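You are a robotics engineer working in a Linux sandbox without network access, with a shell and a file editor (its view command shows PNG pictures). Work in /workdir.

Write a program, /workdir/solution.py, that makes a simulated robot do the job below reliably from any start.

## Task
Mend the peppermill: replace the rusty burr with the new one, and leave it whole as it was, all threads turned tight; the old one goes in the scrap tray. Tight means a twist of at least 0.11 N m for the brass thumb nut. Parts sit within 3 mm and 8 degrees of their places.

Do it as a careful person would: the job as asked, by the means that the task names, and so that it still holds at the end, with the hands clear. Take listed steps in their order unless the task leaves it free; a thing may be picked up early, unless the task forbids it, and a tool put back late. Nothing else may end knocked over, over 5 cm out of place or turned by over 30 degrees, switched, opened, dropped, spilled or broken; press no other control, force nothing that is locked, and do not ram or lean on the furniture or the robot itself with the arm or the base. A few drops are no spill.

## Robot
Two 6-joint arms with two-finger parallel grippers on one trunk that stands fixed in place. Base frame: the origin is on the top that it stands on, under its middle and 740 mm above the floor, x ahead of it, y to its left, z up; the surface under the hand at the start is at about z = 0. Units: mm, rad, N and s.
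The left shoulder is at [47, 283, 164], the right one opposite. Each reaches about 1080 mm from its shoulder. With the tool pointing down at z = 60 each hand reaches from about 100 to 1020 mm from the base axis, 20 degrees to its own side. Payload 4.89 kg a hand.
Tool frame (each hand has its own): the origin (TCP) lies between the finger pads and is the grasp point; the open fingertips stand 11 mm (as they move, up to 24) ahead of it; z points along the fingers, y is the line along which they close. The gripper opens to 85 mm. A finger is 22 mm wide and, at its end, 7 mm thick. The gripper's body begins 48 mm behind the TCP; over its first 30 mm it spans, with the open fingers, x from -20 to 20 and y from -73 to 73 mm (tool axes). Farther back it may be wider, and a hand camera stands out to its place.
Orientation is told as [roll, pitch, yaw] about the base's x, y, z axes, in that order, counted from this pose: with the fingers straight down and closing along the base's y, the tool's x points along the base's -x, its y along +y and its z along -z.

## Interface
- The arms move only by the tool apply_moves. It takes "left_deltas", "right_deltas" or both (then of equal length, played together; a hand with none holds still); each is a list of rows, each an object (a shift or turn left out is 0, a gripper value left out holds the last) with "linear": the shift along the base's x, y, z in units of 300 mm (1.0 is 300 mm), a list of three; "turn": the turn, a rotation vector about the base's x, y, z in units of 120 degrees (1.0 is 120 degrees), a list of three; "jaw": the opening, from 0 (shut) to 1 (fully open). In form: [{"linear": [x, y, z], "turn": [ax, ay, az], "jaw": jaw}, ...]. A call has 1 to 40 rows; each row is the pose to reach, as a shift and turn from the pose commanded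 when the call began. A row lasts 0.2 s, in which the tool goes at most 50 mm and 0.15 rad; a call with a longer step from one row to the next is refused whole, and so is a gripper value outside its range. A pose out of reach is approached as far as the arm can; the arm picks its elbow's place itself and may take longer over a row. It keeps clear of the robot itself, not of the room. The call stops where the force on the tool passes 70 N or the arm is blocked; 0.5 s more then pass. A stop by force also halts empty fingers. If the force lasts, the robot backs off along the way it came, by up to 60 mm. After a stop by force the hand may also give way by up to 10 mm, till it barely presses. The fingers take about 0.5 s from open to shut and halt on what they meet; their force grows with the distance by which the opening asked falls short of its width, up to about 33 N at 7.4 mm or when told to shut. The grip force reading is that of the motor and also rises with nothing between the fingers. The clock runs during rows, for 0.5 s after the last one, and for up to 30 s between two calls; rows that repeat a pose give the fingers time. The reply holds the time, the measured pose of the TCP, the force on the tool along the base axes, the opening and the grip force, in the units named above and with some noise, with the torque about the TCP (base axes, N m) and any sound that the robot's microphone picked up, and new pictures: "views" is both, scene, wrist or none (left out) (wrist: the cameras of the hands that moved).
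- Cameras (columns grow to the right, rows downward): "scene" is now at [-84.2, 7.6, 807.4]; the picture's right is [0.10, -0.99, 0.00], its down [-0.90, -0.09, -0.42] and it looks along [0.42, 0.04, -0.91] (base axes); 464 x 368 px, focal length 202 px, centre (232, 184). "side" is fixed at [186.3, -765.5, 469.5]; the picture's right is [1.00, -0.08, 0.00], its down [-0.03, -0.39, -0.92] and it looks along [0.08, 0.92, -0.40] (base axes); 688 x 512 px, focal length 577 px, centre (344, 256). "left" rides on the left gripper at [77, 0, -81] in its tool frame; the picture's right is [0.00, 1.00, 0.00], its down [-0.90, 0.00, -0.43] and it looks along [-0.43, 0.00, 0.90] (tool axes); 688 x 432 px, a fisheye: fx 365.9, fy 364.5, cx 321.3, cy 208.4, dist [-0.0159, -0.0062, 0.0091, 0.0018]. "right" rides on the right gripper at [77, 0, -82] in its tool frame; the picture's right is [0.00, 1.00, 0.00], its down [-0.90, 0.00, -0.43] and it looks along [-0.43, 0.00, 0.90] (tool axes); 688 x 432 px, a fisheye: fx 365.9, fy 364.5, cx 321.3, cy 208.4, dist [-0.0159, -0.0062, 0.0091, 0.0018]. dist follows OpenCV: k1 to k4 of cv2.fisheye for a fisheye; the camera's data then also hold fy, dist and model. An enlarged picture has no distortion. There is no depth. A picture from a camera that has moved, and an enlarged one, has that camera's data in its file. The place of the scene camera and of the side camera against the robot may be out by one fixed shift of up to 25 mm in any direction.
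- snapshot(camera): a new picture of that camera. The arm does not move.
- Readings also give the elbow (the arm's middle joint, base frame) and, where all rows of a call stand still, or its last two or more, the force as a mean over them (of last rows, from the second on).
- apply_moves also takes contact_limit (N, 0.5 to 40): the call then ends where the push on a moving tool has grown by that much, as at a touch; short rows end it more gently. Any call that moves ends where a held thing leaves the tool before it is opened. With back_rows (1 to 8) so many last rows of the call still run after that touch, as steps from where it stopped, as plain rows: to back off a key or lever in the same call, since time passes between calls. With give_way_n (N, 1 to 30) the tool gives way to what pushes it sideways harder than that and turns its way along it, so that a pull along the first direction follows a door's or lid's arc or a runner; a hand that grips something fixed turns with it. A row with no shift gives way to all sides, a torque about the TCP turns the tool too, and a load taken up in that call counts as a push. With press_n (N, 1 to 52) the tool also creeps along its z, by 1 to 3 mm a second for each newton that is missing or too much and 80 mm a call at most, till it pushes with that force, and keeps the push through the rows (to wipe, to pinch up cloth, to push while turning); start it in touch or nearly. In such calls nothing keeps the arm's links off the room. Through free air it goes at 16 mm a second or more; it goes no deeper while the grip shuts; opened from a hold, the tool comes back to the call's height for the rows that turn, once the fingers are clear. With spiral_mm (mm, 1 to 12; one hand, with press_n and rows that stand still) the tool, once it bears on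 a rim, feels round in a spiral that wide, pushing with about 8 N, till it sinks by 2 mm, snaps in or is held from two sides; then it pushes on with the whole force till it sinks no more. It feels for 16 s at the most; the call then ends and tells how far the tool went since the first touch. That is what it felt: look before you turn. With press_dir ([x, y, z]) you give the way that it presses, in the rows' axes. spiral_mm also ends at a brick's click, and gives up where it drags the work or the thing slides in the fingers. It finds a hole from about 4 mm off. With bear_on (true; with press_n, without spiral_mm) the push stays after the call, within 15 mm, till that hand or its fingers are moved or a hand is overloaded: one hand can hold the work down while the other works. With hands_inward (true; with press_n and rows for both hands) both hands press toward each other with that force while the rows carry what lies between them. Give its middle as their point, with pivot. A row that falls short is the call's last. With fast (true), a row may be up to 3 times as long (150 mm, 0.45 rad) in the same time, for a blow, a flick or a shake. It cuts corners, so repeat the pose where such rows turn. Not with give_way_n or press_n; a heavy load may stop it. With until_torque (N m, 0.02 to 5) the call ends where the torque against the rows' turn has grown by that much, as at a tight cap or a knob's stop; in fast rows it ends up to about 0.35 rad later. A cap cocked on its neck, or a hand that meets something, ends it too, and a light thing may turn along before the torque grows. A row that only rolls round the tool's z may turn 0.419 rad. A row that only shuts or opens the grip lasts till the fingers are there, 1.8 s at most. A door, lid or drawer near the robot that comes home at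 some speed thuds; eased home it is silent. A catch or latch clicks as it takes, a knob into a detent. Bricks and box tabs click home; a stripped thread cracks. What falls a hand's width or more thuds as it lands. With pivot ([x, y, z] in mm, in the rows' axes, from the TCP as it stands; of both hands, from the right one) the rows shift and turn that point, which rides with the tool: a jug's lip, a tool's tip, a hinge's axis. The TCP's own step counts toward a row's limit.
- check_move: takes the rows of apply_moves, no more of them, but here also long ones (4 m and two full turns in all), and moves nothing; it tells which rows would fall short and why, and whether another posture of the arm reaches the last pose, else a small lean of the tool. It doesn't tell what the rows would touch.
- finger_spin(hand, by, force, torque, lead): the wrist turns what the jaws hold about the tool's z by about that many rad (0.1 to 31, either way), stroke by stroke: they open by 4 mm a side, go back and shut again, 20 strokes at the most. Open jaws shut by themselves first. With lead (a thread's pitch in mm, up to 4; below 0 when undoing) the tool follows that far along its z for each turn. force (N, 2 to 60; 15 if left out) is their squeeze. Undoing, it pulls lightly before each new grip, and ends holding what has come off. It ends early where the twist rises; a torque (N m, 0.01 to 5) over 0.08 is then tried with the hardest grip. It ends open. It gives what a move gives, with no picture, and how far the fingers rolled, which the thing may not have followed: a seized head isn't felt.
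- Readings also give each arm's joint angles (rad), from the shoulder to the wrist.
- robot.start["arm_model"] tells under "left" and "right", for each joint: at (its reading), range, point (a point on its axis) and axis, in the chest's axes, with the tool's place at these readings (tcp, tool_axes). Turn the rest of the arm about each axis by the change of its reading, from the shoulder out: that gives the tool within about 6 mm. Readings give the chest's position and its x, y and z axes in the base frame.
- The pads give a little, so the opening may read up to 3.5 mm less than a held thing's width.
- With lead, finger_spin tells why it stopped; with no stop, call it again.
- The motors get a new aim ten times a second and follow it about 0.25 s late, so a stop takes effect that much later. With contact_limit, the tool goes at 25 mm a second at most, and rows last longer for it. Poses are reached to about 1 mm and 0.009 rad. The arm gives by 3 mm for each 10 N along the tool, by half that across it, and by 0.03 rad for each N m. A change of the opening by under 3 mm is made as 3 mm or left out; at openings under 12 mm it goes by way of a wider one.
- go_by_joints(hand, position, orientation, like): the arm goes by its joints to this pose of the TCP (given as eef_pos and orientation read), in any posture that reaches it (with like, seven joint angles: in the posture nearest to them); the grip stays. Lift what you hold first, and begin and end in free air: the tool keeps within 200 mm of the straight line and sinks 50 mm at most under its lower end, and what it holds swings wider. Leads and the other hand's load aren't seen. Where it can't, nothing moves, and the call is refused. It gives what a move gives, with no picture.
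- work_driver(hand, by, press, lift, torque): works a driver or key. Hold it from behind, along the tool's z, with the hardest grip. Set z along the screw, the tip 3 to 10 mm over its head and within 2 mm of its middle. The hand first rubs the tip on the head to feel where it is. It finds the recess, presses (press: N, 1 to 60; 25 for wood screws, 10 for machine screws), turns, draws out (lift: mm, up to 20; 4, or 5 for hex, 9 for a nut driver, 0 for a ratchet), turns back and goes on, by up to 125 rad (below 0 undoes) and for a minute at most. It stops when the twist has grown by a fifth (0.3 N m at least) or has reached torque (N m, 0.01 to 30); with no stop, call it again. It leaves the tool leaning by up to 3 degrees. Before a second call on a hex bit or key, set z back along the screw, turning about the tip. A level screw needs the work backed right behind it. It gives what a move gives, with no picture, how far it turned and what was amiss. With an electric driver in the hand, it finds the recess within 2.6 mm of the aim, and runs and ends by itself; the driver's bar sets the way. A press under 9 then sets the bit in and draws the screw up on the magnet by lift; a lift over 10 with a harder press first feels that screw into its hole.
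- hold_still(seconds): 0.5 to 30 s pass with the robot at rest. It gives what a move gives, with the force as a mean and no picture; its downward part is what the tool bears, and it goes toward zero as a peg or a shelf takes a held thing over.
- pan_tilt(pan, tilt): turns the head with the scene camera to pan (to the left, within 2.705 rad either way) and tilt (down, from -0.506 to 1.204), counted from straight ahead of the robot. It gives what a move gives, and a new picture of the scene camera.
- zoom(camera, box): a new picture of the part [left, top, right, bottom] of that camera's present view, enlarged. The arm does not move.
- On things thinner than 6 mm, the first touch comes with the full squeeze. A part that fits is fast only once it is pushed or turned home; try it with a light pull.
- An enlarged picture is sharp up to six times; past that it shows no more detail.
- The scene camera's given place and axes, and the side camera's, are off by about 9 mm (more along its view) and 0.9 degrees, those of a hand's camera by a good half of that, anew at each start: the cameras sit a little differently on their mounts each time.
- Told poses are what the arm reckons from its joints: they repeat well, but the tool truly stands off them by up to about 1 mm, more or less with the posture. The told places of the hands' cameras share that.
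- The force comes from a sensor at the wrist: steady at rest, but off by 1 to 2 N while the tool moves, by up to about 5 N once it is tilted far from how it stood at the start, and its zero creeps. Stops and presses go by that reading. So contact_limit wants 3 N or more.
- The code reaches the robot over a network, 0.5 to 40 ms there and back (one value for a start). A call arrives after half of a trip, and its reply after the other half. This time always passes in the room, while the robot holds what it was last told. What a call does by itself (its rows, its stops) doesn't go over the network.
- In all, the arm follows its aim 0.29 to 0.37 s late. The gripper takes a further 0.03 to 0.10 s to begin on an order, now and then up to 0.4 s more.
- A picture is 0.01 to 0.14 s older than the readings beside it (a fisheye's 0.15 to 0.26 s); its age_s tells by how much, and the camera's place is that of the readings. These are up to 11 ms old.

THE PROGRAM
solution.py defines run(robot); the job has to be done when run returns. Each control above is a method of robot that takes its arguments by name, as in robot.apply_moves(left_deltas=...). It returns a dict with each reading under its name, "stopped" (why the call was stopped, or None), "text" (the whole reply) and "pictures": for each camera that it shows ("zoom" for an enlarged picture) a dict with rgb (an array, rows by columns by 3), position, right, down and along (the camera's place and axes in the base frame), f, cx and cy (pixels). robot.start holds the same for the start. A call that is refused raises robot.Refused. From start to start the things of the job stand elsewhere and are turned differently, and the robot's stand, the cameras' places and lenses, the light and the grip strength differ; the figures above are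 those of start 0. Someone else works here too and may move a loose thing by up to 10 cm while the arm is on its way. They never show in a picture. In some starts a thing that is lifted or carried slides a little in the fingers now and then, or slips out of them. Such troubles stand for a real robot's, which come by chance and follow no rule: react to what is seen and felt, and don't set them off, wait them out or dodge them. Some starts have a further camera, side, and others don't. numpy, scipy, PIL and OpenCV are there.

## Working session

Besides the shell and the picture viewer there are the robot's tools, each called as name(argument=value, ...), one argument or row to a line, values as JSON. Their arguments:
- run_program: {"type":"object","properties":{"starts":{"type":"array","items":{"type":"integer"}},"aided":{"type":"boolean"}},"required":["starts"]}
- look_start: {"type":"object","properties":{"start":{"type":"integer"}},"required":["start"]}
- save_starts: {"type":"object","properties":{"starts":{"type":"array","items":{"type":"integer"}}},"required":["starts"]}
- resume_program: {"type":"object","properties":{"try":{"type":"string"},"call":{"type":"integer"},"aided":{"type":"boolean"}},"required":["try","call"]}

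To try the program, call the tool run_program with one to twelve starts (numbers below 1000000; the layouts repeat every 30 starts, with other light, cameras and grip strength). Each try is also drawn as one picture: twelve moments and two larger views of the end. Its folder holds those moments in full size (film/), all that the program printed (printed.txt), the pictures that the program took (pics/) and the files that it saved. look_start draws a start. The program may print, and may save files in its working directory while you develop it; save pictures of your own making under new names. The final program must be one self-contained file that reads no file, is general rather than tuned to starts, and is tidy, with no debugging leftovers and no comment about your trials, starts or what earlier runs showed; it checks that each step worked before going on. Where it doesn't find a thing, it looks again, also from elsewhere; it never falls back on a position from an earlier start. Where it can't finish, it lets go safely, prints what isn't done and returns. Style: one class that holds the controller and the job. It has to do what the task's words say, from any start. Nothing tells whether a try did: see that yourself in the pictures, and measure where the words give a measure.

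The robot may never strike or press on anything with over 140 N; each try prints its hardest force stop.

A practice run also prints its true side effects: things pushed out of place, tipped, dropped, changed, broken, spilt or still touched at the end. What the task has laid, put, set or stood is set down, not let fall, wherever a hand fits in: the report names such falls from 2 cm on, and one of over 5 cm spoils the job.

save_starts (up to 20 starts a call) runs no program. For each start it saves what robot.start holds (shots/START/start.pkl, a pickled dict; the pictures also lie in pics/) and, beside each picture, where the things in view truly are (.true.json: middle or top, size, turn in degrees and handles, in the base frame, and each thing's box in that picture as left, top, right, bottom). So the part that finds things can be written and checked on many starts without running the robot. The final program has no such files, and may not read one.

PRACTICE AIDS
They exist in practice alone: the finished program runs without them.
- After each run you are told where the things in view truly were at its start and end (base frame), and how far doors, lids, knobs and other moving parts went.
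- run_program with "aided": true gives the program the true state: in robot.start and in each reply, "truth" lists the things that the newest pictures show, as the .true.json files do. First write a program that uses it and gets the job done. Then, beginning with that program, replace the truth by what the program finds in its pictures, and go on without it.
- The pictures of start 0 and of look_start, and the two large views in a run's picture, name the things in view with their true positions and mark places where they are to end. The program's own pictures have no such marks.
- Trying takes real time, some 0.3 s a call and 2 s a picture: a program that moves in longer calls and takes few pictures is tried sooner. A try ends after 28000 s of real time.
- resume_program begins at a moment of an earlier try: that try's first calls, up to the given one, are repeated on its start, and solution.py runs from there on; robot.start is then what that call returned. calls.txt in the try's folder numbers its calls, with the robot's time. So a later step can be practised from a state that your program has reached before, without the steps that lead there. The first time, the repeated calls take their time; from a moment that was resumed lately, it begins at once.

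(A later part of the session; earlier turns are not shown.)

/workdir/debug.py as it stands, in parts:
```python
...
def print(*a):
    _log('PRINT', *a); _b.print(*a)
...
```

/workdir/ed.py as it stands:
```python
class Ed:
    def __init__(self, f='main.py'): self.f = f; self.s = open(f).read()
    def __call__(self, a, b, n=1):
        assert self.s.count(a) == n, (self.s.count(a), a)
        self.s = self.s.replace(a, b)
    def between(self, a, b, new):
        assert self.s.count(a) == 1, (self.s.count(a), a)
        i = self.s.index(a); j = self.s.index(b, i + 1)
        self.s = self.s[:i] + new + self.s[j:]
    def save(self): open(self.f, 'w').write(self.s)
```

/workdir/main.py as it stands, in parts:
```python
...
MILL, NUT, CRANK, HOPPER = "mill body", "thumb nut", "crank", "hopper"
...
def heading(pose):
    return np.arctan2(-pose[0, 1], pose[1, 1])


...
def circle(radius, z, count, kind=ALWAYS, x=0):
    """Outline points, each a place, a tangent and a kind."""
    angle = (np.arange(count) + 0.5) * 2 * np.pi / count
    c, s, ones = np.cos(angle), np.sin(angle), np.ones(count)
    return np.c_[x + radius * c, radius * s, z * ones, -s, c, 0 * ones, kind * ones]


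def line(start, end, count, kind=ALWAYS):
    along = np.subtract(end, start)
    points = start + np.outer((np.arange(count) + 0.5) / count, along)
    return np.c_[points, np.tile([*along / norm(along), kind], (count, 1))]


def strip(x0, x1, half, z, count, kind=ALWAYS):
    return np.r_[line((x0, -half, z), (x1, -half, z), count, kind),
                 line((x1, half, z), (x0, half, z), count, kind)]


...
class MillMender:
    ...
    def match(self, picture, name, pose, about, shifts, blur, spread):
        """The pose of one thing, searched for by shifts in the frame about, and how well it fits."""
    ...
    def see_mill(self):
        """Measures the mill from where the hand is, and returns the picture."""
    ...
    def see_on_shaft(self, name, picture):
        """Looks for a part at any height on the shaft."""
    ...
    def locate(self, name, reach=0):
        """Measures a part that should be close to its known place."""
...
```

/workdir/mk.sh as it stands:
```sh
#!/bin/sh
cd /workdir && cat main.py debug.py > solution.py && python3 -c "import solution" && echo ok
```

```bash
cd /workdir && python3 - <<'EOF'
from ed import Ed
rep = Ed()
rep("CRANK: circle(7, 12, 12),", "CRANK: line((-40, 0, 9.6), (-16, 0, 9.6), 12),")
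rep("""        self.locate(CRANK)
        return abs(heading(inv(self.things[MILL]) @ self.things[CRANK])) < 0.06
""", """        seen = self.see_on_shaft(CRANK, self.see_mill())
        return seen and abs(heading(inv(self.things[MILL]) @ self.things[CRANK])) < 0.06
""")
rep.save()
EOF
./mk.sh
cat > summ.py <<'EOF'
import sys, re, glob, collections, numpy as np
q = collections.defaultdict(list)
for d in sorted(glob.glob('runs/%s_*' % sys.argv[1]), key=lambda d: int(d.split('start')[1])):
    L = [l.strip() for l in open(d + '/log.txt')]
    ev = []; n = 0; ctx = ''
    for i, l in enumerate(L):
        m = re.match(r'(?:\.|>\w+ #)(\d+)', l)
        if m: n = int(m.group(1))
        if l.startswith('PRINT') and 'mended' not in l: ev.append('#%d %s' % (n, l[6:].replace('; trying again', '')[:70]))
        if l.startswith('>straighten') or l.startswith('>stand_up'): ev.append('#%d %s' % (n, l[:22]))
        if 'Traceback' in l: ev.append('TRACEBACK')
        if re.match(r'>(see_mill|see_on_shaft|see_resting|measure_grip)', l): ctx = l.split()[0][1:]
        m = re.match(r'match pic#(\d+) ([a-z ]+) \[.*, ([\d.]+)\]', l)
        if m: q[ctx, m.group(2)].append((float(m.group(3)), d.split('start')[1] + '#' + m.group(1)))
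    sp = sum('spiral_mm' in l for l in L); tq = [l.split()[1] for l in L if l.startswith('<torque_up')]
    cal = [l.split()[-1] for l in L if l.startswith('adjust')][-1:]
    print(d.split('start')[1], 'ok' if any('mended' in l for l in L) else 'FAIL', L[-1].split(' cpu')[0][4:], 'cal', cal, 'spirals', sp, 'torque', tq, ev)
if len(sys.argv) > 2:
    for k in sorted(q):
        v = sorted(q[k]); print(k, len(v), 'med %.2f' % v[len(v) // 2][0], v[:4])
EOF
```

```text
ok
```

run_program(
  starts=[4,14,15,16,17,18,19,20,21,22,23,24],
  aided=true,
)

```text
start 4: the program ran to its end; ended at 634 s after 430 calls; force stops 0; side effects: none; picture: runs/026_start4/film.png
truly, at the start (base frame, mm): peppermill body middle [362.0, -202.0, 69.0], turned -114.0 degrees; new burr middle [302.0, -407.0, 19.0], turned -102.0 degrees; brass hopper middle [362.0, -202.0, 89.0], turned -114.0 degrees; mill crank middle [349.0, -230.0, 130.0], turned -114.0 degrees; brass thumb nut middle [362.0, -202.0, 137.0], turned -114.0 degrees; rusty burr middle [362.0, -202.0, 79.0], turned -114.0 degrees; mill scrap top [364.0, 186.0, 4.0], turned -62.0 degrees; peppermill leaflet middle [567.0, -105.0, 133.0], turned -90.0 degrees; blue spares tray middle [302.0, -407.0, 6.0], turned -102.0 degrees; scrap tray middle [364.0, 186.0, 11.0], turned -62.0 degrees
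truly, at the end (base frame, mm): peppermill body middle [362.0, -202.0, 69.0], turned -114.0 degrees; new burr middle [362.0, -202.0, 79.0], turned -114.0 degrees; brass hopper middle [362.0, -203.0, 89.0], turned -114.0 degrees; mill crank middle [348.0, -229.0, 130.0], turned -117.0 degrees; brass thumb nut middle [362.0, -202.0, 136.0], turned -126.0 degrees; rusty burr middle [363.0, 185.0, 18.0], turned -77.0 degrees; mill scrap top [364.0, 186.0, 4.0], turned -62.0 degrees; peppermill leaflet middle [567.0, -105.0, 133.0], turned -90.0 degrees; blue spares tray middle [303.0, -407.0, 6.0], turned -102.0 degrees
the crank slipped out of the fingers; trying again
the rusty burr slipped out of the fingers; trying again
the hopper slipped out of the fingers; trying again
The mill is mended.

start 14: the program ran to its end; ended at 570 s after 378 calls; force stops 0; side effects: none; picture: runs/026_start14/film.png
truly, at the start (base frame, mm): peppermill body middle [341.0, 38.0, 69.0], turned -124.0 degrees; new burr middle [276.0, -285.0, 19.0], turned -82.0 degrees; brass hopper middle [341.0, 38.0, 89.0], turned -124.0 degrees; mill crank middle [324.0, 13.0, 130.0], turned -124.0 degrees; brass thumb nut middle [341.0, 38.0, 137.0], turned -124.0 degrees; rusty burr middle [341.0, 38.0, 79.0], turned -124.0 degrees; mill scrap top [290.0, 325.0, 4.0], turned -65.0 degrees; peppermill leaflet middle [556.0, -15.0, 133.0], turned -98.0 degrees; scrap tray middle [290.0, 325.0, 11.0], turned -65.0 degrees
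truly, at the end (base frame, mm): peppermill body middle [341.0, 38.0, 69.0], turned -124.0 degrees; new burr middle [341.0, 38.0, 79.0], turned -124.0 degrees; brass hopper middle [341.0, 38.0, 89.0], turned -124.0 degrees; mill crank middle [324.0, 13.0, 130.0], turned -125.0 degrees; brass thumb nut middle [341.0, 38.0, 136.0], turned -162.0 degrees; rusty burr middle [291.0, 325.0, 18.0], turned -77.0 degrees; mill scrap top [290.0, 325.0, 4.0], turned -65.0 degrees; peppermill leaflet middle [556.0, -15.0, 133.0], turned -98.0 degrees; scrap tray middle [290.0, 325.0, 11.0], turned -65.0 degrees
The mill is mended.

start 15: the program ran to its end; ended at 622 s after 409 calls; force stops 0; side effects: none; picture: runs/026_start15/film.png
truly, at the start (base frame, mm): peppermill body middle [227.0, 40.0, 69.0], turned -107.0 degrees; new burr middle [229.0, -313.0, 19.0], turned -70.0 degrees; brass hopper middle [227.0, 40.0, 89.0], turned -107.0 degrees; mill crank middle [218.0, 10.0, 130.0], turned -107.0 degrees; brass thumb nut middle [227.0, 40.0, 137.0], turned -107.0 degrees; rusty burr middle [227.0, 40.0, 79.0], turned -107.0 degrees; mill scrap top [221.0, 284.0, 4.0], turned -71.0 degrees; peppermill leaflet middle [506.0, 12.0, 133.0], turned -89.0 degrees
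truly, at the end (base frame, mm): peppermill body middle [227.0, 39.0, 69.0], turned -107.0 degrees; new burr middle [226.0, 39.0, 79.0], turned -112.0 degrees; brass hopper middle [227.0, 39.0, 89.0], turned -109.0 degrees; mill crank middle [218.0, 11.0, 130.0], turned -107.0 degrees; brass thumb nut middle [227.0, 39.0, 136.0], turned -136.0 degrees; rusty burr middle [222.0, 284.0, 18.0], turned -77.0 degrees; mill scrap top [221.0, 284.0, 4.0], turned -71.0 degrees; peppermill leaflet middle [506.0, 12.0, 133.0], turned -89.0 degrees; scrap tray middle [221.0, 284.0, 11.0], turned -71.0 degrees
The mill is mended.

start 16: the program ran to its end; ended at 588 s after 382 calls; force stops 0; side effects: none; picture: runs/026_start16/film.png
truly, at the start (base frame, mm): peppermill body middle [280.0, -9.0, 69.0], turned -51.0 degrees; new burr middle [380.0, -233.0, 19.0], turned -61.0 degrees; brass hopper middle [280.0, -9.0, 89.0], turned -51.0 degrees; mill crank middle [299.0, -33.0, 130.0], turned -51.0 degrees; brass thumb nut middle [280.0, -9.0, 137.0], turned -51.0 degrees; rusty burr middle [280.0, -9.0, 79.0], turned -51.0 degrees; mill scrap top [340.0, 219.0, 4.0], turned -67.0 degrees; peppermill leaflet middle [603.0, -122.0, 133.0], turned -88.0 degrees; scrap tray middle [340.0, 219.0, 11.0], turned -67.0 degrees; blue spares tray middle [380.0, -233.0, 6.0], turned -61.0 degrees
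truly, at the end (base frame, mm): peppermill body middle [279.0, -9.0, 69.0], turned -51.0 degrees; new burr middle [279.0, -8.0, 79.0], turned -52.0 degrees; brass hopper middle [279.0, -8.0, 89.0], turned -51.0 degrees; mill crank middle [298.0, -32.0, 130.0], turned -52.0 degrees; brass thumb nut middle [279.0, -9.0, 136.0], turned -17.0 degrees; rusty burr middle [340.0, 220.0, 18.0], turned -77.0 degrees; mill scrap top [340.0, 219.0, 4.0], turned -67.0 degrees; scrap tray middle [340.0, 219.0, 11.0], turned -67.0 degrees; blue spares tray middle [380.0, -233.0, 6.0], turned -61.0 degrees; peppermill leaflet middle [603.0, -122.0, 133.0], turned -88.0 degrees
The mill is mended.

start 17: the program ran to its end; ended at 587 s after 419 calls; force stops 0; side effects: none; picture: runs/026_start17/film.png
truly, at the start (base frame, mm): peppermill body middle [277.0, -77.0, 69.0], turned -83.0 degrees; new burr middle [203.0, -376.0, 19.0], turned -90.0 degrees; brass hopper middle [277.0, -77.0, 89.0], turned -83.0 degrees; mill crank middle [280.0, -107.0, 130.0], turned -83.0 degrees; brass thumb nut middle [277.0, -77.0, 137.0], turned -83.0 degrees; rusty burr middle [277.0, -77.0, 79.0], turned -83.0 degrees; mill scrap top [210.0, 242.0, 4.0], turned -113.0 degrees; peppermill leaflet middle [465.0, 6.0, 133.0], turned -94.0 degrees; blue spares tray middle [203.0, -376.0, 6.0], turned -90.0 degrees
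truly, at the end (base frame, mm): peppermill body middle [276.0, -77.0, 69.0], turned -84.0 degrees; new burr middle [276.0, -77.0, 79.0], turned -83.0 degrees; brass hopper middle [276.0, -76.0, 89.0], turned -84.0 degrees; mill crank middle [280.0, -107.0, 130.0], turned -84.0 degrees; brass thumb nut middle [276.0, -77.0, 136.0], turned -75.0 degrees; rusty burr middle [210.0, 243.0, 18.0], turned -77.0 degrees; mill scrap top [210.0, 242.0, 4.0], turned -113.0 degrees; peppermill leaflet middle [465.0, 6.0, 133.0], turned -94.0 degrees; blue spares tray middle [203.0, -376.0, 6.0], turned -90.0 degrees
truly, parts that move: cream tart box lid flap turns from 90 (shut) to 0 (open) degrees: 0 at the start, 0 to 0 on the way, 0 at the end
The mill is mended.

start 18: the program ran to its end; ended at 602 s after 379 calls; force stops 0; side effects: none; picture: runs/026_start18/film.png
truly, at the start (base frame, mm): peppermill body middle [393.0, -78.0, 69.0], turned -121.0 degrees; new burr middle [336.0, -405.0, 19.0], turned -74.0 degrees; brass hopper middle [393.0, -78.0, 89.0], turned -121.0 degrees; mill crank middle [378.0, -105.0, 130.0], turned -121.0 degrees; brass thumb nut middle [393.0, -78.0, 137.0], turned -121.0 degrees; rusty burr middle [393.0, -78.0, 79.0], turned -121.0 degrees; mill scrap top [258.0, 121.0, 4.0], turned -98.0 degrees; peppermill leaflet middle [577.0, -108.0, 133.0], turned -91.0 degrees; blue spares tray middle [336.0, -405.0, 6.0], turned -74.0 degrees; scrap tray middle [258.0, 121.0, 11.0], turned -98.0 degrees
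truly, at the end (base frame, mm): peppermill body middle [393.0, -78.0, 69.0], turned -121.0 degrees; new burr middle [393.0, -78.0, 79.0], turned -121.0 degrees; brass hopper middle [393.0, -79.0, 89.0], turned -121.0 degrees; mill crank middle [378.0, -104.0, 130.0], turned -121.0 degrees; brass thumb nut middle [393.0, -78.0, 136.0], turned -140.0 degrees; rusty burr middle [258.0, 121.0, 18.0], turned -77.0 degrees; mill scrap top [258.0, 121.0, 4.0], turned -98.0 degrees; peppermill leaflet middle [577.0, -108.0, 133.0], turned -91.0 degrees; scrap tray middle [258.0, 121.0, 11.0], turned -98.0 degrees
The mill is mended.

start 19: the program ran to its end; ended at 538 s after 421 calls; force stops 0; side effects: none; picture: runs/026_start19/film.png
truly, at the start (base frame, mm): peppermill body middle [152.0, 67.0, 69.0], turned -60.0 degrees; new burr middle [206.0, -333.0, 19.0], turned -63.0 degrees; brass hopper middle [152.0, 67.0, 89.0], turned -60.0 degrees; mill crank middle [167.0, 41.0, 130.0], turned -60.0 degrees; brass thumb nut middle [152.0, 67.0, 137.0], turned -60.0 degrees; rusty burr middle [152.0, 67.0, 79.0], turned -60.0 degrees; mill scrap top [176.0, 282.0, 4.0], turned -121.0 degrees; peppermill leaflet middle [452.0, -42.0, 133.0], turned -93.0 degrees
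truly, at the end (base frame, mm): peppermill body middle [153.0, 68.0, 69.0], turned -10.0 degrees; new burr middle [153.0, 68.0, 79.0], turned -8.0 degrees; brass hopper middle [153.0, 68.0, 89.0], turned -10.0 degrees; mill crank middle [100.0, -132.0, 11.0], turned 1.0 degrees; brass thumb nut middle [210.0, -106.0, 10.0], turned 64.0 degrees; rusty burr middle [200.0, 282.0, 18.0], turned -40.0 degrees; mill scrap top [176.0, 282.0, 4.0], turned -121.0 degrees; peppermill leaflet middle [452.0, -42.0, 133.0], turned -93.0 degrees; blue spares tray middle [206.0, -333.0, 6.0], turned -63.0 degrees
the thumb nut slipped out of the fingers; trying again
the thumb nut slipped out of the fingers; trying again
the mill had moved; trying again
the rusty burr slipped out of the fingers; trying again
the new burr slipped out of the fingers; trying again
the hopper is not where it was; trying again
the crank slipped out of the fingers; trying again
Stopped: the hand cannot get at the crank. Not done: fit the crank, fit the thumb nut, tighten the thumb nut.

start 20: the program ran to its end; ended at 237 s after 185 calls; force stops 0; side effects: none; picture: runs/026_start20/film.png
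truly, at the start (base frame, mm): peppermill body middle [234.0, 101.0, 69.0], turned -149.0 degrees; new burr middle [207.0, -283.0, 19.0], turned -114.0 degrees; brass hopper middle [234.0, 101.0, 89.0], turned -149.0 degrees; mill crank middle [208.0, 86.0, 130.0], turned -149.0 degrees; brass thumb nut middle [234.0, 101.0, 137.0], turned -149.0 degrees; rusty burr middle [234.0, 101.0, 79.0], turned -149.0 degrees; mill scrap top [182.0, 276.0, 4.0], turned -69.0 degrees; peppermill leaflet middle [445.0, 45.0, 133.0], turned -95.0 degrees
truly, at the end (base frame, mm): peppermill body middle [235.0, 101.0, 69.0], turned -149.0 degrees; new burr middle [207.0, -283.0, 19.0], turned -114.0 degrees; brass hopper middle [235.0, 101.0, 89.0], turned -149.0 degrees; mill crank middle [208.0, 85.0, 128.0], turned -149.0 degrees; brass thumb nut middle [275.0, -54.0, 13.0], turned -134.0 degrees; rusty burr middle [235.0, 101.0, 79.0], turned -149.0 degrees; mill scrap top [182.0, 276.0, 4.0], turned -69.0 degrees; peppermill leaflet middle [446.0, 45.0, 133.0], turned -95.0 degrees; scrap tray middle [182.0, 276.0, 11.0], turned -69.0 degrees
the thumb nut slipped out of the fingers; trying again
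Stopped: the thumb nut was not found. Not done: take off the thumb nut, take off the crank, take off the hopper, scrap the rusty burr, fit the new burr, fit the hopper, fit the crank, fit the thumb nut, tighten the thumb nut.

start 21: the program ran to its end; ended at 600 s after 383 calls; force stops 0; side effects: none; picture: runs/026_start21/film.png
truly, at the start (base frame, mm): peppermill body middle [236.0, 93.0, 69.0], turned -37.0 degrees; new burr middle [251.0, -244.0, 19.0], turned -91.0 degrees; brass hopper middle [236.0, 93.0, 89.0], turned -37.0 degrees; mill crank middle [260.0, 74.0, 130.0], turned -37.0 degrees; brass thumb nut middle [236.0, 93.0, 137.0], turned -37.0 degrees; rusty burr middle [236.0, 93.0, 79.0], turned -37.0 degrees; mill scrap top [266.0, 332.0, 4.0], turned -96.0 degrees; peppermill leaflet middle [551.0, 131.0, 133.0], turned -99.0 degrees
truly, at the end (base frame, mm): peppermill body middle [235.0, 93.0, 69.0], turned -37.0 degrees; new burr middle [235.0, 93.0, 79.0], turned -38.0 degrees; brass hopper middle [234.0, 93.0, 89.0], turned -37.0 degrees; mill crank middle [259.0, 74.0, 130.0], turned -38.0 degrees; brass thumb nut middle [235.0, 93.0, 136.0], turned -3.0 degrees; rusty burr middle [267.0, 332.0, 18.0], turned -77.0 degrees; mill scrap top [266.0, 332.0, 4.0], turned -96.0 degrees; peppermill leaflet middle [551.0, 131.0, 133.0], turned -99.0 degrees; scrap tray middle [266.0, 332.0, 11.0], turned -96.0 degrees
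The mill is mended.

start 22: the program ran to its end; ended at 604 s after 411 calls; force stops 0; side effects: none; picture: runs/026_start22/film.png
truly, at the start (base frame, mm): peppermill body middle [164.0, 48.0, 69.0], turned -35.0 degrees; new burr middle [223.0, -324.0, 19.0], turned -72.0 degrees; brass hopper middle [164.0, 48.0, 89.0], turned -35.0 degrees; mill crank middle [189.0, 30.0, 130.0], turned -35.0 degrees; brass thumb nut middle [164.0, 48.0, 137.0], turned -35.0 degrees; rusty burr middle [164.0, 48.0, 79.0], turned -35.0 degrees; mill scrap top [317.0, 292.0, 4.0], turned -63.0 degrees; peppermill leaflet middle [435.0, -79.0, 133.0], turned -90.0 degrees; scrap tray middle [317.0, 292.0, 11.0], turned -63.0 degrees
truly, at the end (base frame, mm): peppermill body middle [164.0, 47.0, 69.0], turned -35.0 degrees; new burr middle [163.0, 47.0, 79.0], turned -41.0 degrees; brass hopper middle [163.0, 47.0, 89.0], turned -35.0 degrees; mill crank middle [188.0, 30.0, 130.0], turned -35.0 degrees; brass thumb nut middle [164.0, 47.0, 136.0], turned -2.0 degrees; rusty burr middle [317.0, 292.0, 18.0], turned -77.0 degrees; mill scrap top [317.0, 292.0, 4.0], turned -63.0 degrees; peppermill leaflet middle [435.0, -79.0, 133.0], turned -90.0 degrees; scrap tray middle [317.0, 292.0, 11.0], turned -63.0 degrees
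The mill is mended.

start 23: the program ran to its end; ended at 603 s after 398 calls; force stops 0; side effects: none; picture: runs/026_start23/film.png
truly, at the start (base frame, mm): peppermill body middle [301.0, -27.0, 69.0], turned -82.0 degrees; new burr middle [284.0, -292.0, 19.0], turned -73.0 degrees; brass hopper middle [301.0, -27.0, 89.0], turned -82.0 degrees; mill crank middle [305.0, -57.0, 130.0], turned -82.0 degrees; brass thumb nut middle [301.0, -27.0, 137.0], turned -82.0 degrees; rusty burr middle [301.0, -27.0, 79.0], turned -82.0 degrees; mill scrap top [332.0, 259.0, 4.0], turned -65.0 degrees; peppermill leaflet middle [489.0, -90.0, 133.0], turned -88.0 degrees; scrap tray middle [332.0, 259.0, 11.0], turned -65.0 degrees; blue spares tray middle [284.0, -292.0, 6.0], turned -73.0 degrees
truly, at the end (base frame, mm): peppermill body middle [300.0, -26.0, 69.0], turned -82.0 degrees; new burr middle [300.0, -26.0, 79.0], turned -82.0 degrees; brass hopper middle [300.0, -25.0, 89.0], turned -82.0 degrees; mill crank middle [305.0, -56.0, 130.0], turned -82.0 degrees; brass thumb nut middle [300.0, -26.0, 136.0], turned -74.0 degrees; rusty burr middle [332.0, 261.0, 18.0], turned -77.0 degrees; mill scrap top [332.0, 259.0, 4.0], turned -65.0 degrees; peppermill leaflet middle [489.0, -90.0, 133.0], turned -88.0 degrees; blue spares tray middle [284.0, -292.0, 6.0], turned -73.0 degrees; scrap tray middle [332.0, 259.0, 11.0], turned -65.0 degrees
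The mill is mended.

start 24: the program ran to its end; ended at 629 s after 434 calls; force stops 0; side effects: none; picture: runs/026_start24/film.png
truly, at the start (base frame, mm): peppermill body middle [217.0, -21.0, 69.0], turned -85.0 degrees; new burr middle [233.0, -274.0, 19.0], turned -84.0 degrees; brass hopper middle [217.0, -21.0, 89.0], turned -85.0 degrees; mill crank middle [219.0, -52.0, 130.0], turned -85.0 degrees; brass thumb nut middle [217.0, -21.0, 137.0], turned -85.0 degrees; rusty burr middle [217.0, -21.0, 79.0], turned -85.0 degrees; mill scrap top [193.0, 261.0, 4.0], turned -107.0 degrees; peppermill leaflet middle [464.0, 2.0, 133.0], turned -94.0 degrees; blue spares tray middle [233.0, -274.0, 6.0], turned -84.0 degrees
truly, at the end (base frame, mm): peppermill body middle [217.0, -22.0, 69.0], turned -85.0 degrees; new burr middle [217.0, -22.0, 79.0], turned -85.0 degrees; brass hopper middle [217.0, -21.0, 89.0], turned -87.0 degrees; mill crank middle [219.0, -52.0, 130.0], turned -87.0 degrees; brass thumb nut middle [217.0, -22.0, 136.0], turned -91.0 degrees; rusty burr middle [205.0, 261.0, 18.0], turned -45.0 degrees; mill scrap top [193.0, 261.0, 4.0], turned -107.0 degrees; peppermill leaflet middle [464.0, 2.0, 133.0], turned -94.0 degrees; blue spares tray middle [233.0, -274.0, 6.0], turned -84.0 degrees; scrap tray middle [193.0, 261.0, 11.0], turned -107.0 degrees
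the hopper slipped out of the fingers; trying again
The mill is mended.
```

```bash
cd /workdir && python3 summ.py 026 q; grep -n "slipped\|had moved" -B7 runs/026_start19/log.txt | grep -v "sweep\|choose\|RAISED" | sed 's/^[0-9]*[-:] *//' | cut -c1-250 | head -34
```

```text
4 ok calls 430 clock 634.0 cal ['0.573'] spirals 2 torque ['0.230'] ['#112 the crank slipped out of the fingers', '#147 the rusty burr slipped out of the fingers', '#239 the hopper slipped out of the fingers']
14 ok calls 378 clock 570.2 cal ['0.710'] spirals 1 torque ['0.220'] []
15 ok calls 409 clock 621.8 cal ['0.731'] spirals 1 torque ['0.220'] []
16 ok calls 382 clock 587.9 cal ['0.695'] spirals 1 torque ['0.220'] []
17 ok calls 419 clock 586.6 cal ['0.610'] spirals 0 torque ['0.240'] []
18 ok calls 379 clock 602.3 cal ['0.705'] spirals 1 torque ['0.270'] []
19 FAIL calls 421 clock 537.9 cal ['0.752'] spirals 0 torque [] ['#85 the thumb nut slipped out of the fingers', '#105 the thumb nut slipped out of the fingers', '#129 the mill had moved', '#181 the rusty burr slipped out of the fingers', '#269 the new burr slipped out of the fingers', '#336 the hopper is not where it was', '#400 the crank slipped out of the fingers', '#419 Stopped: the hand cannot get at the crank. Not done: fit the crank, fi']
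20 FAIL calls 185 clock 236.7 cal ['0.705'] spirals 0 torque [] ['#83 the thumb nut slipped out of the fingers', '#181 Stopped: the thumb nut was not found. Not done: take off the thumb nut']
21 ok calls 383 clock 599.8 cal ['0.706'] spirals 0 torque ['0.310'] []
22 ok calls 411 clock 603.7 cal ['0.746'] spirals 0 torque ['0.300'] []
23 ok calls 398 clock 602.5 cal ['0.713'] spirals 2 torque ['0.250'] []
24 ok calls 434 clock 629.4 cal ['0.685'] spirals 0 torque ['0.260', '0.260'] ['#130 the hopper slipped out of the fingers', '#398 >straighten_crank #398']
('measure_grip', 'crank') 43 med 0.93 [(0.785, '21#262'), (0.809, '17#297'), (0.819, '17#284'), (0.82, '17#288')]
('measure_grip', 'hopper') 44 med 0.88 [(0.4, '14#139'), (0.794, '24#247'), (0.82, '21#218'), (0.828, '24#251')]
('measure_grip', 'new burr') 37 med 0.91 [(0.81, '21#195'), (0.866, '18#185'), (0.872, '23#196'), (0.873, '18#189')]
('measure_grip', 'rusty burr') 11 med 0.87 [(0.828, '14#161'), (0.86, '24#165'), (0.864, '16#166'), (0.867, '21#152')]
('measure_grip', 'thumb nut') 41 med 0.91 [(0.782, '14#294'), (0.804, '15#315'), (0.842, '21#293'), (0.842, '23#314')]
('see_mill', 'mill body') 171 med 0.78 [(0.181, '19#120'), (0.204, '19#120'), (0.533, '4#292'), (0.55, '4#292')]
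('see_on_shaft', 'crank') 32 med 0.92 [(0.765, '17#417'), (0.809, '21#266'), (0.819, '21#100'), (0.831, '21#381')]
('see_on_shaft', 'hopper') 22 med 0.93 [(0.897, '19#386'), (0.904, '15#256'), (0.904, '22#124'), (0.904, '23#125')]
('see_on_shaft', 'new burr') 11 med 0.80 [(0.743, '16#216'), (0.748, '21#200'), (0.766, '18#202'), (0.784, '24#224')]
('see_on_shaft', 'rusty burr') 15 med 0.79 [(0.682, '17#147'), (0.721, '24#141'), (0.733, '19#177'), (0.737, '14#149')]
('see_on_shaft', 'thumb nut') 45 med 0.92 [(0.857, '21#379'), (0.868, '21#310'), (0.882, '21#306'), (0.887, '14#34')]
('see_resting', 'crank') 39 med 0.95 [(0.171, '19#406'), (0.206, '19#412'), (0.213, '19#408'), (0.26, '19#417')]
('see_resting', 'hopper') 38 med 0.92 [(0.109, '19#338'), (0.818, '24#239'), (0.837, '24#230'), (0.857, '18#212')]
('see_resting', 'new burr') 25 med 0.89 [(0.865, '21#164'), (0.866, '19#296'), (0.869, '23#179'), (0.87, '14#173')]
('see_resting', 'rusty burr') 11 med 0.83 [(0.776, '22#167'), (0.807, '15#168'), (0.819, '14#167'), (0.819, '17#170')]
('see_resting', 'thumb nut') 69 med 0.33 [(0.0, '20#91'), (0.0, '20#93'), (0.082, '20#183'), (0.09, '20#170')]
<grip_nut [0.000, 0.010] cpu 0.0 
>nut_comes_off #80 0.000
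<nut_comes_off True cpu 0.0 
>park #83 thumb nut
>set_down #83 [(230.0 -70.0 0.0 | 120.2 0.0 0.0), (230.0 -70.0 0.0 | 74.4 0.0 0.0), (230.0 -70.0 0.0 | 166.0 0.0 0.0), (240.0 -70.0 0.0 | 120.2 0.0 0.0), ..]
.85 t150  [161.4, 49.9, 220.1] [-0.004, 0.002, -2.546] F [-0.6, 0.1, -1.1] Mz -0.01 gap 0.0 !! stopped in row 4 (right hand): the held thing left the tool; the commanded pose is now the measured one
PRINT the thumb nut slipped out of the fingers; trying again
-
<grip_nut [0.330, 0.020] cpu 0.0 
>nut_comes_off #100 0.330
<nut_comes_off True cpu 0.0 
>park #103 thumb nut
>set_down #103 [(230.0 -70.0 0.0 | 120.3 0.0 0.0), (230.0 -70.0 0.0 | 74.5 0.0 0.0), (230.0 -70.0 0.0 | 166.2 0.0 0.0), (220.0 -80.0 0.0 | 120.3 0.0 0.0), ..]
.105 t184  [198.4, -14.8, 220.0] [0.004, -0.002, 2.857] F [-0.3, -0.6, 0.0] Mz 0.0 gap 0.0 !! heard: thud stopped in row 11 (right hand): the held thing left the tool; the commanded pose is now the measured one
PRINT the thumb nut slipped out of the fingers; trying again
-
<find_mill True cpu 1.9 TRUTH#132 mill body [154.0, 69.0] yaw -10.0 tilt 0 z [0.0, 137.0] | est (153.2 68.8 -0.0 | 168.5 0.0 0.0) err [-0.8, -0.2]
PRINT the mill had moved; trying again
-
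is_part rusty burr True q 0.73 col 0.83 rg 0.27 bg -0.08 g -0.54
<see_on_shaft True cpu 0.1 
<locate (153.0 69.0 65.8 | 169.9 0.0 0.0) cpu 0.2 TRUTH#177 rusty burr [153.0, 69.0] yaw -10.0 tilt 0 z [65.0, 92.0] | est (153.0 69.0 65.8 | 169.9 -0.3 -0.4) err [-0.0, 0.0]
.179 t291 {'contact_limit': 6} [152.8, 68.8, 96.0] [0.0, 0.002, 2.964] F [-0.4, -1.2, 0.5] Mz 0.01 gap 48.5  
>close_on #179 rusty burr (153.0 69.0 65.8 | 169.9 -0.3 -0.4)
.180 t293  [152.6, 68.7, 96.1] [0.0, -0.004, 2.964] F [0.2, -0.2, 0.4] Mz 0.0 gap 31.9  
.181 t295  [152.1, 68.4, 152.7] [-0.001, -0.004, 2.964] F [0.0, -0.2, -0.8] Mz 0.0 gap 5.5 !! stopped in row 6 (right hand): the held thing left the tool; the commanded pose is now the measured one
PRINT the rusty burr slipped out of the fingers; trying again
-
match pic#267 new burr [(206.6 -332.4 5.1 | 116.6 0.0 -0.0), 0.903]
is_part new burr True q 0.90 col 1.00 rg -0.18 bg 0.22 g -0.29
<see_resting (206.6 -332.4 5.1 | 116.6 0.0 -0.0) cpu 0.1 
<locate (206.6 -332.4 5.1 | 116.6 0.0 0.0) cpu 0.1 TRUTH#267 new burr [206.0, -333.0] yaw -63.0 tilt 0 z [5.0, 32.0] | est (206.6 -332.4 5.1 | 116.6 0.0 -0.0) err [0.6, 0.6]
>close_on #267 new burr (206.6 -332.4 5.1 | 116.6 0.0 -0.0)
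.268 t355  [209.7, -326.8, 36.1] [0.004, 0.344, 0.99] F [-0.2, -0.1, 0.2] Mz -0.01 gap 31.9  
```

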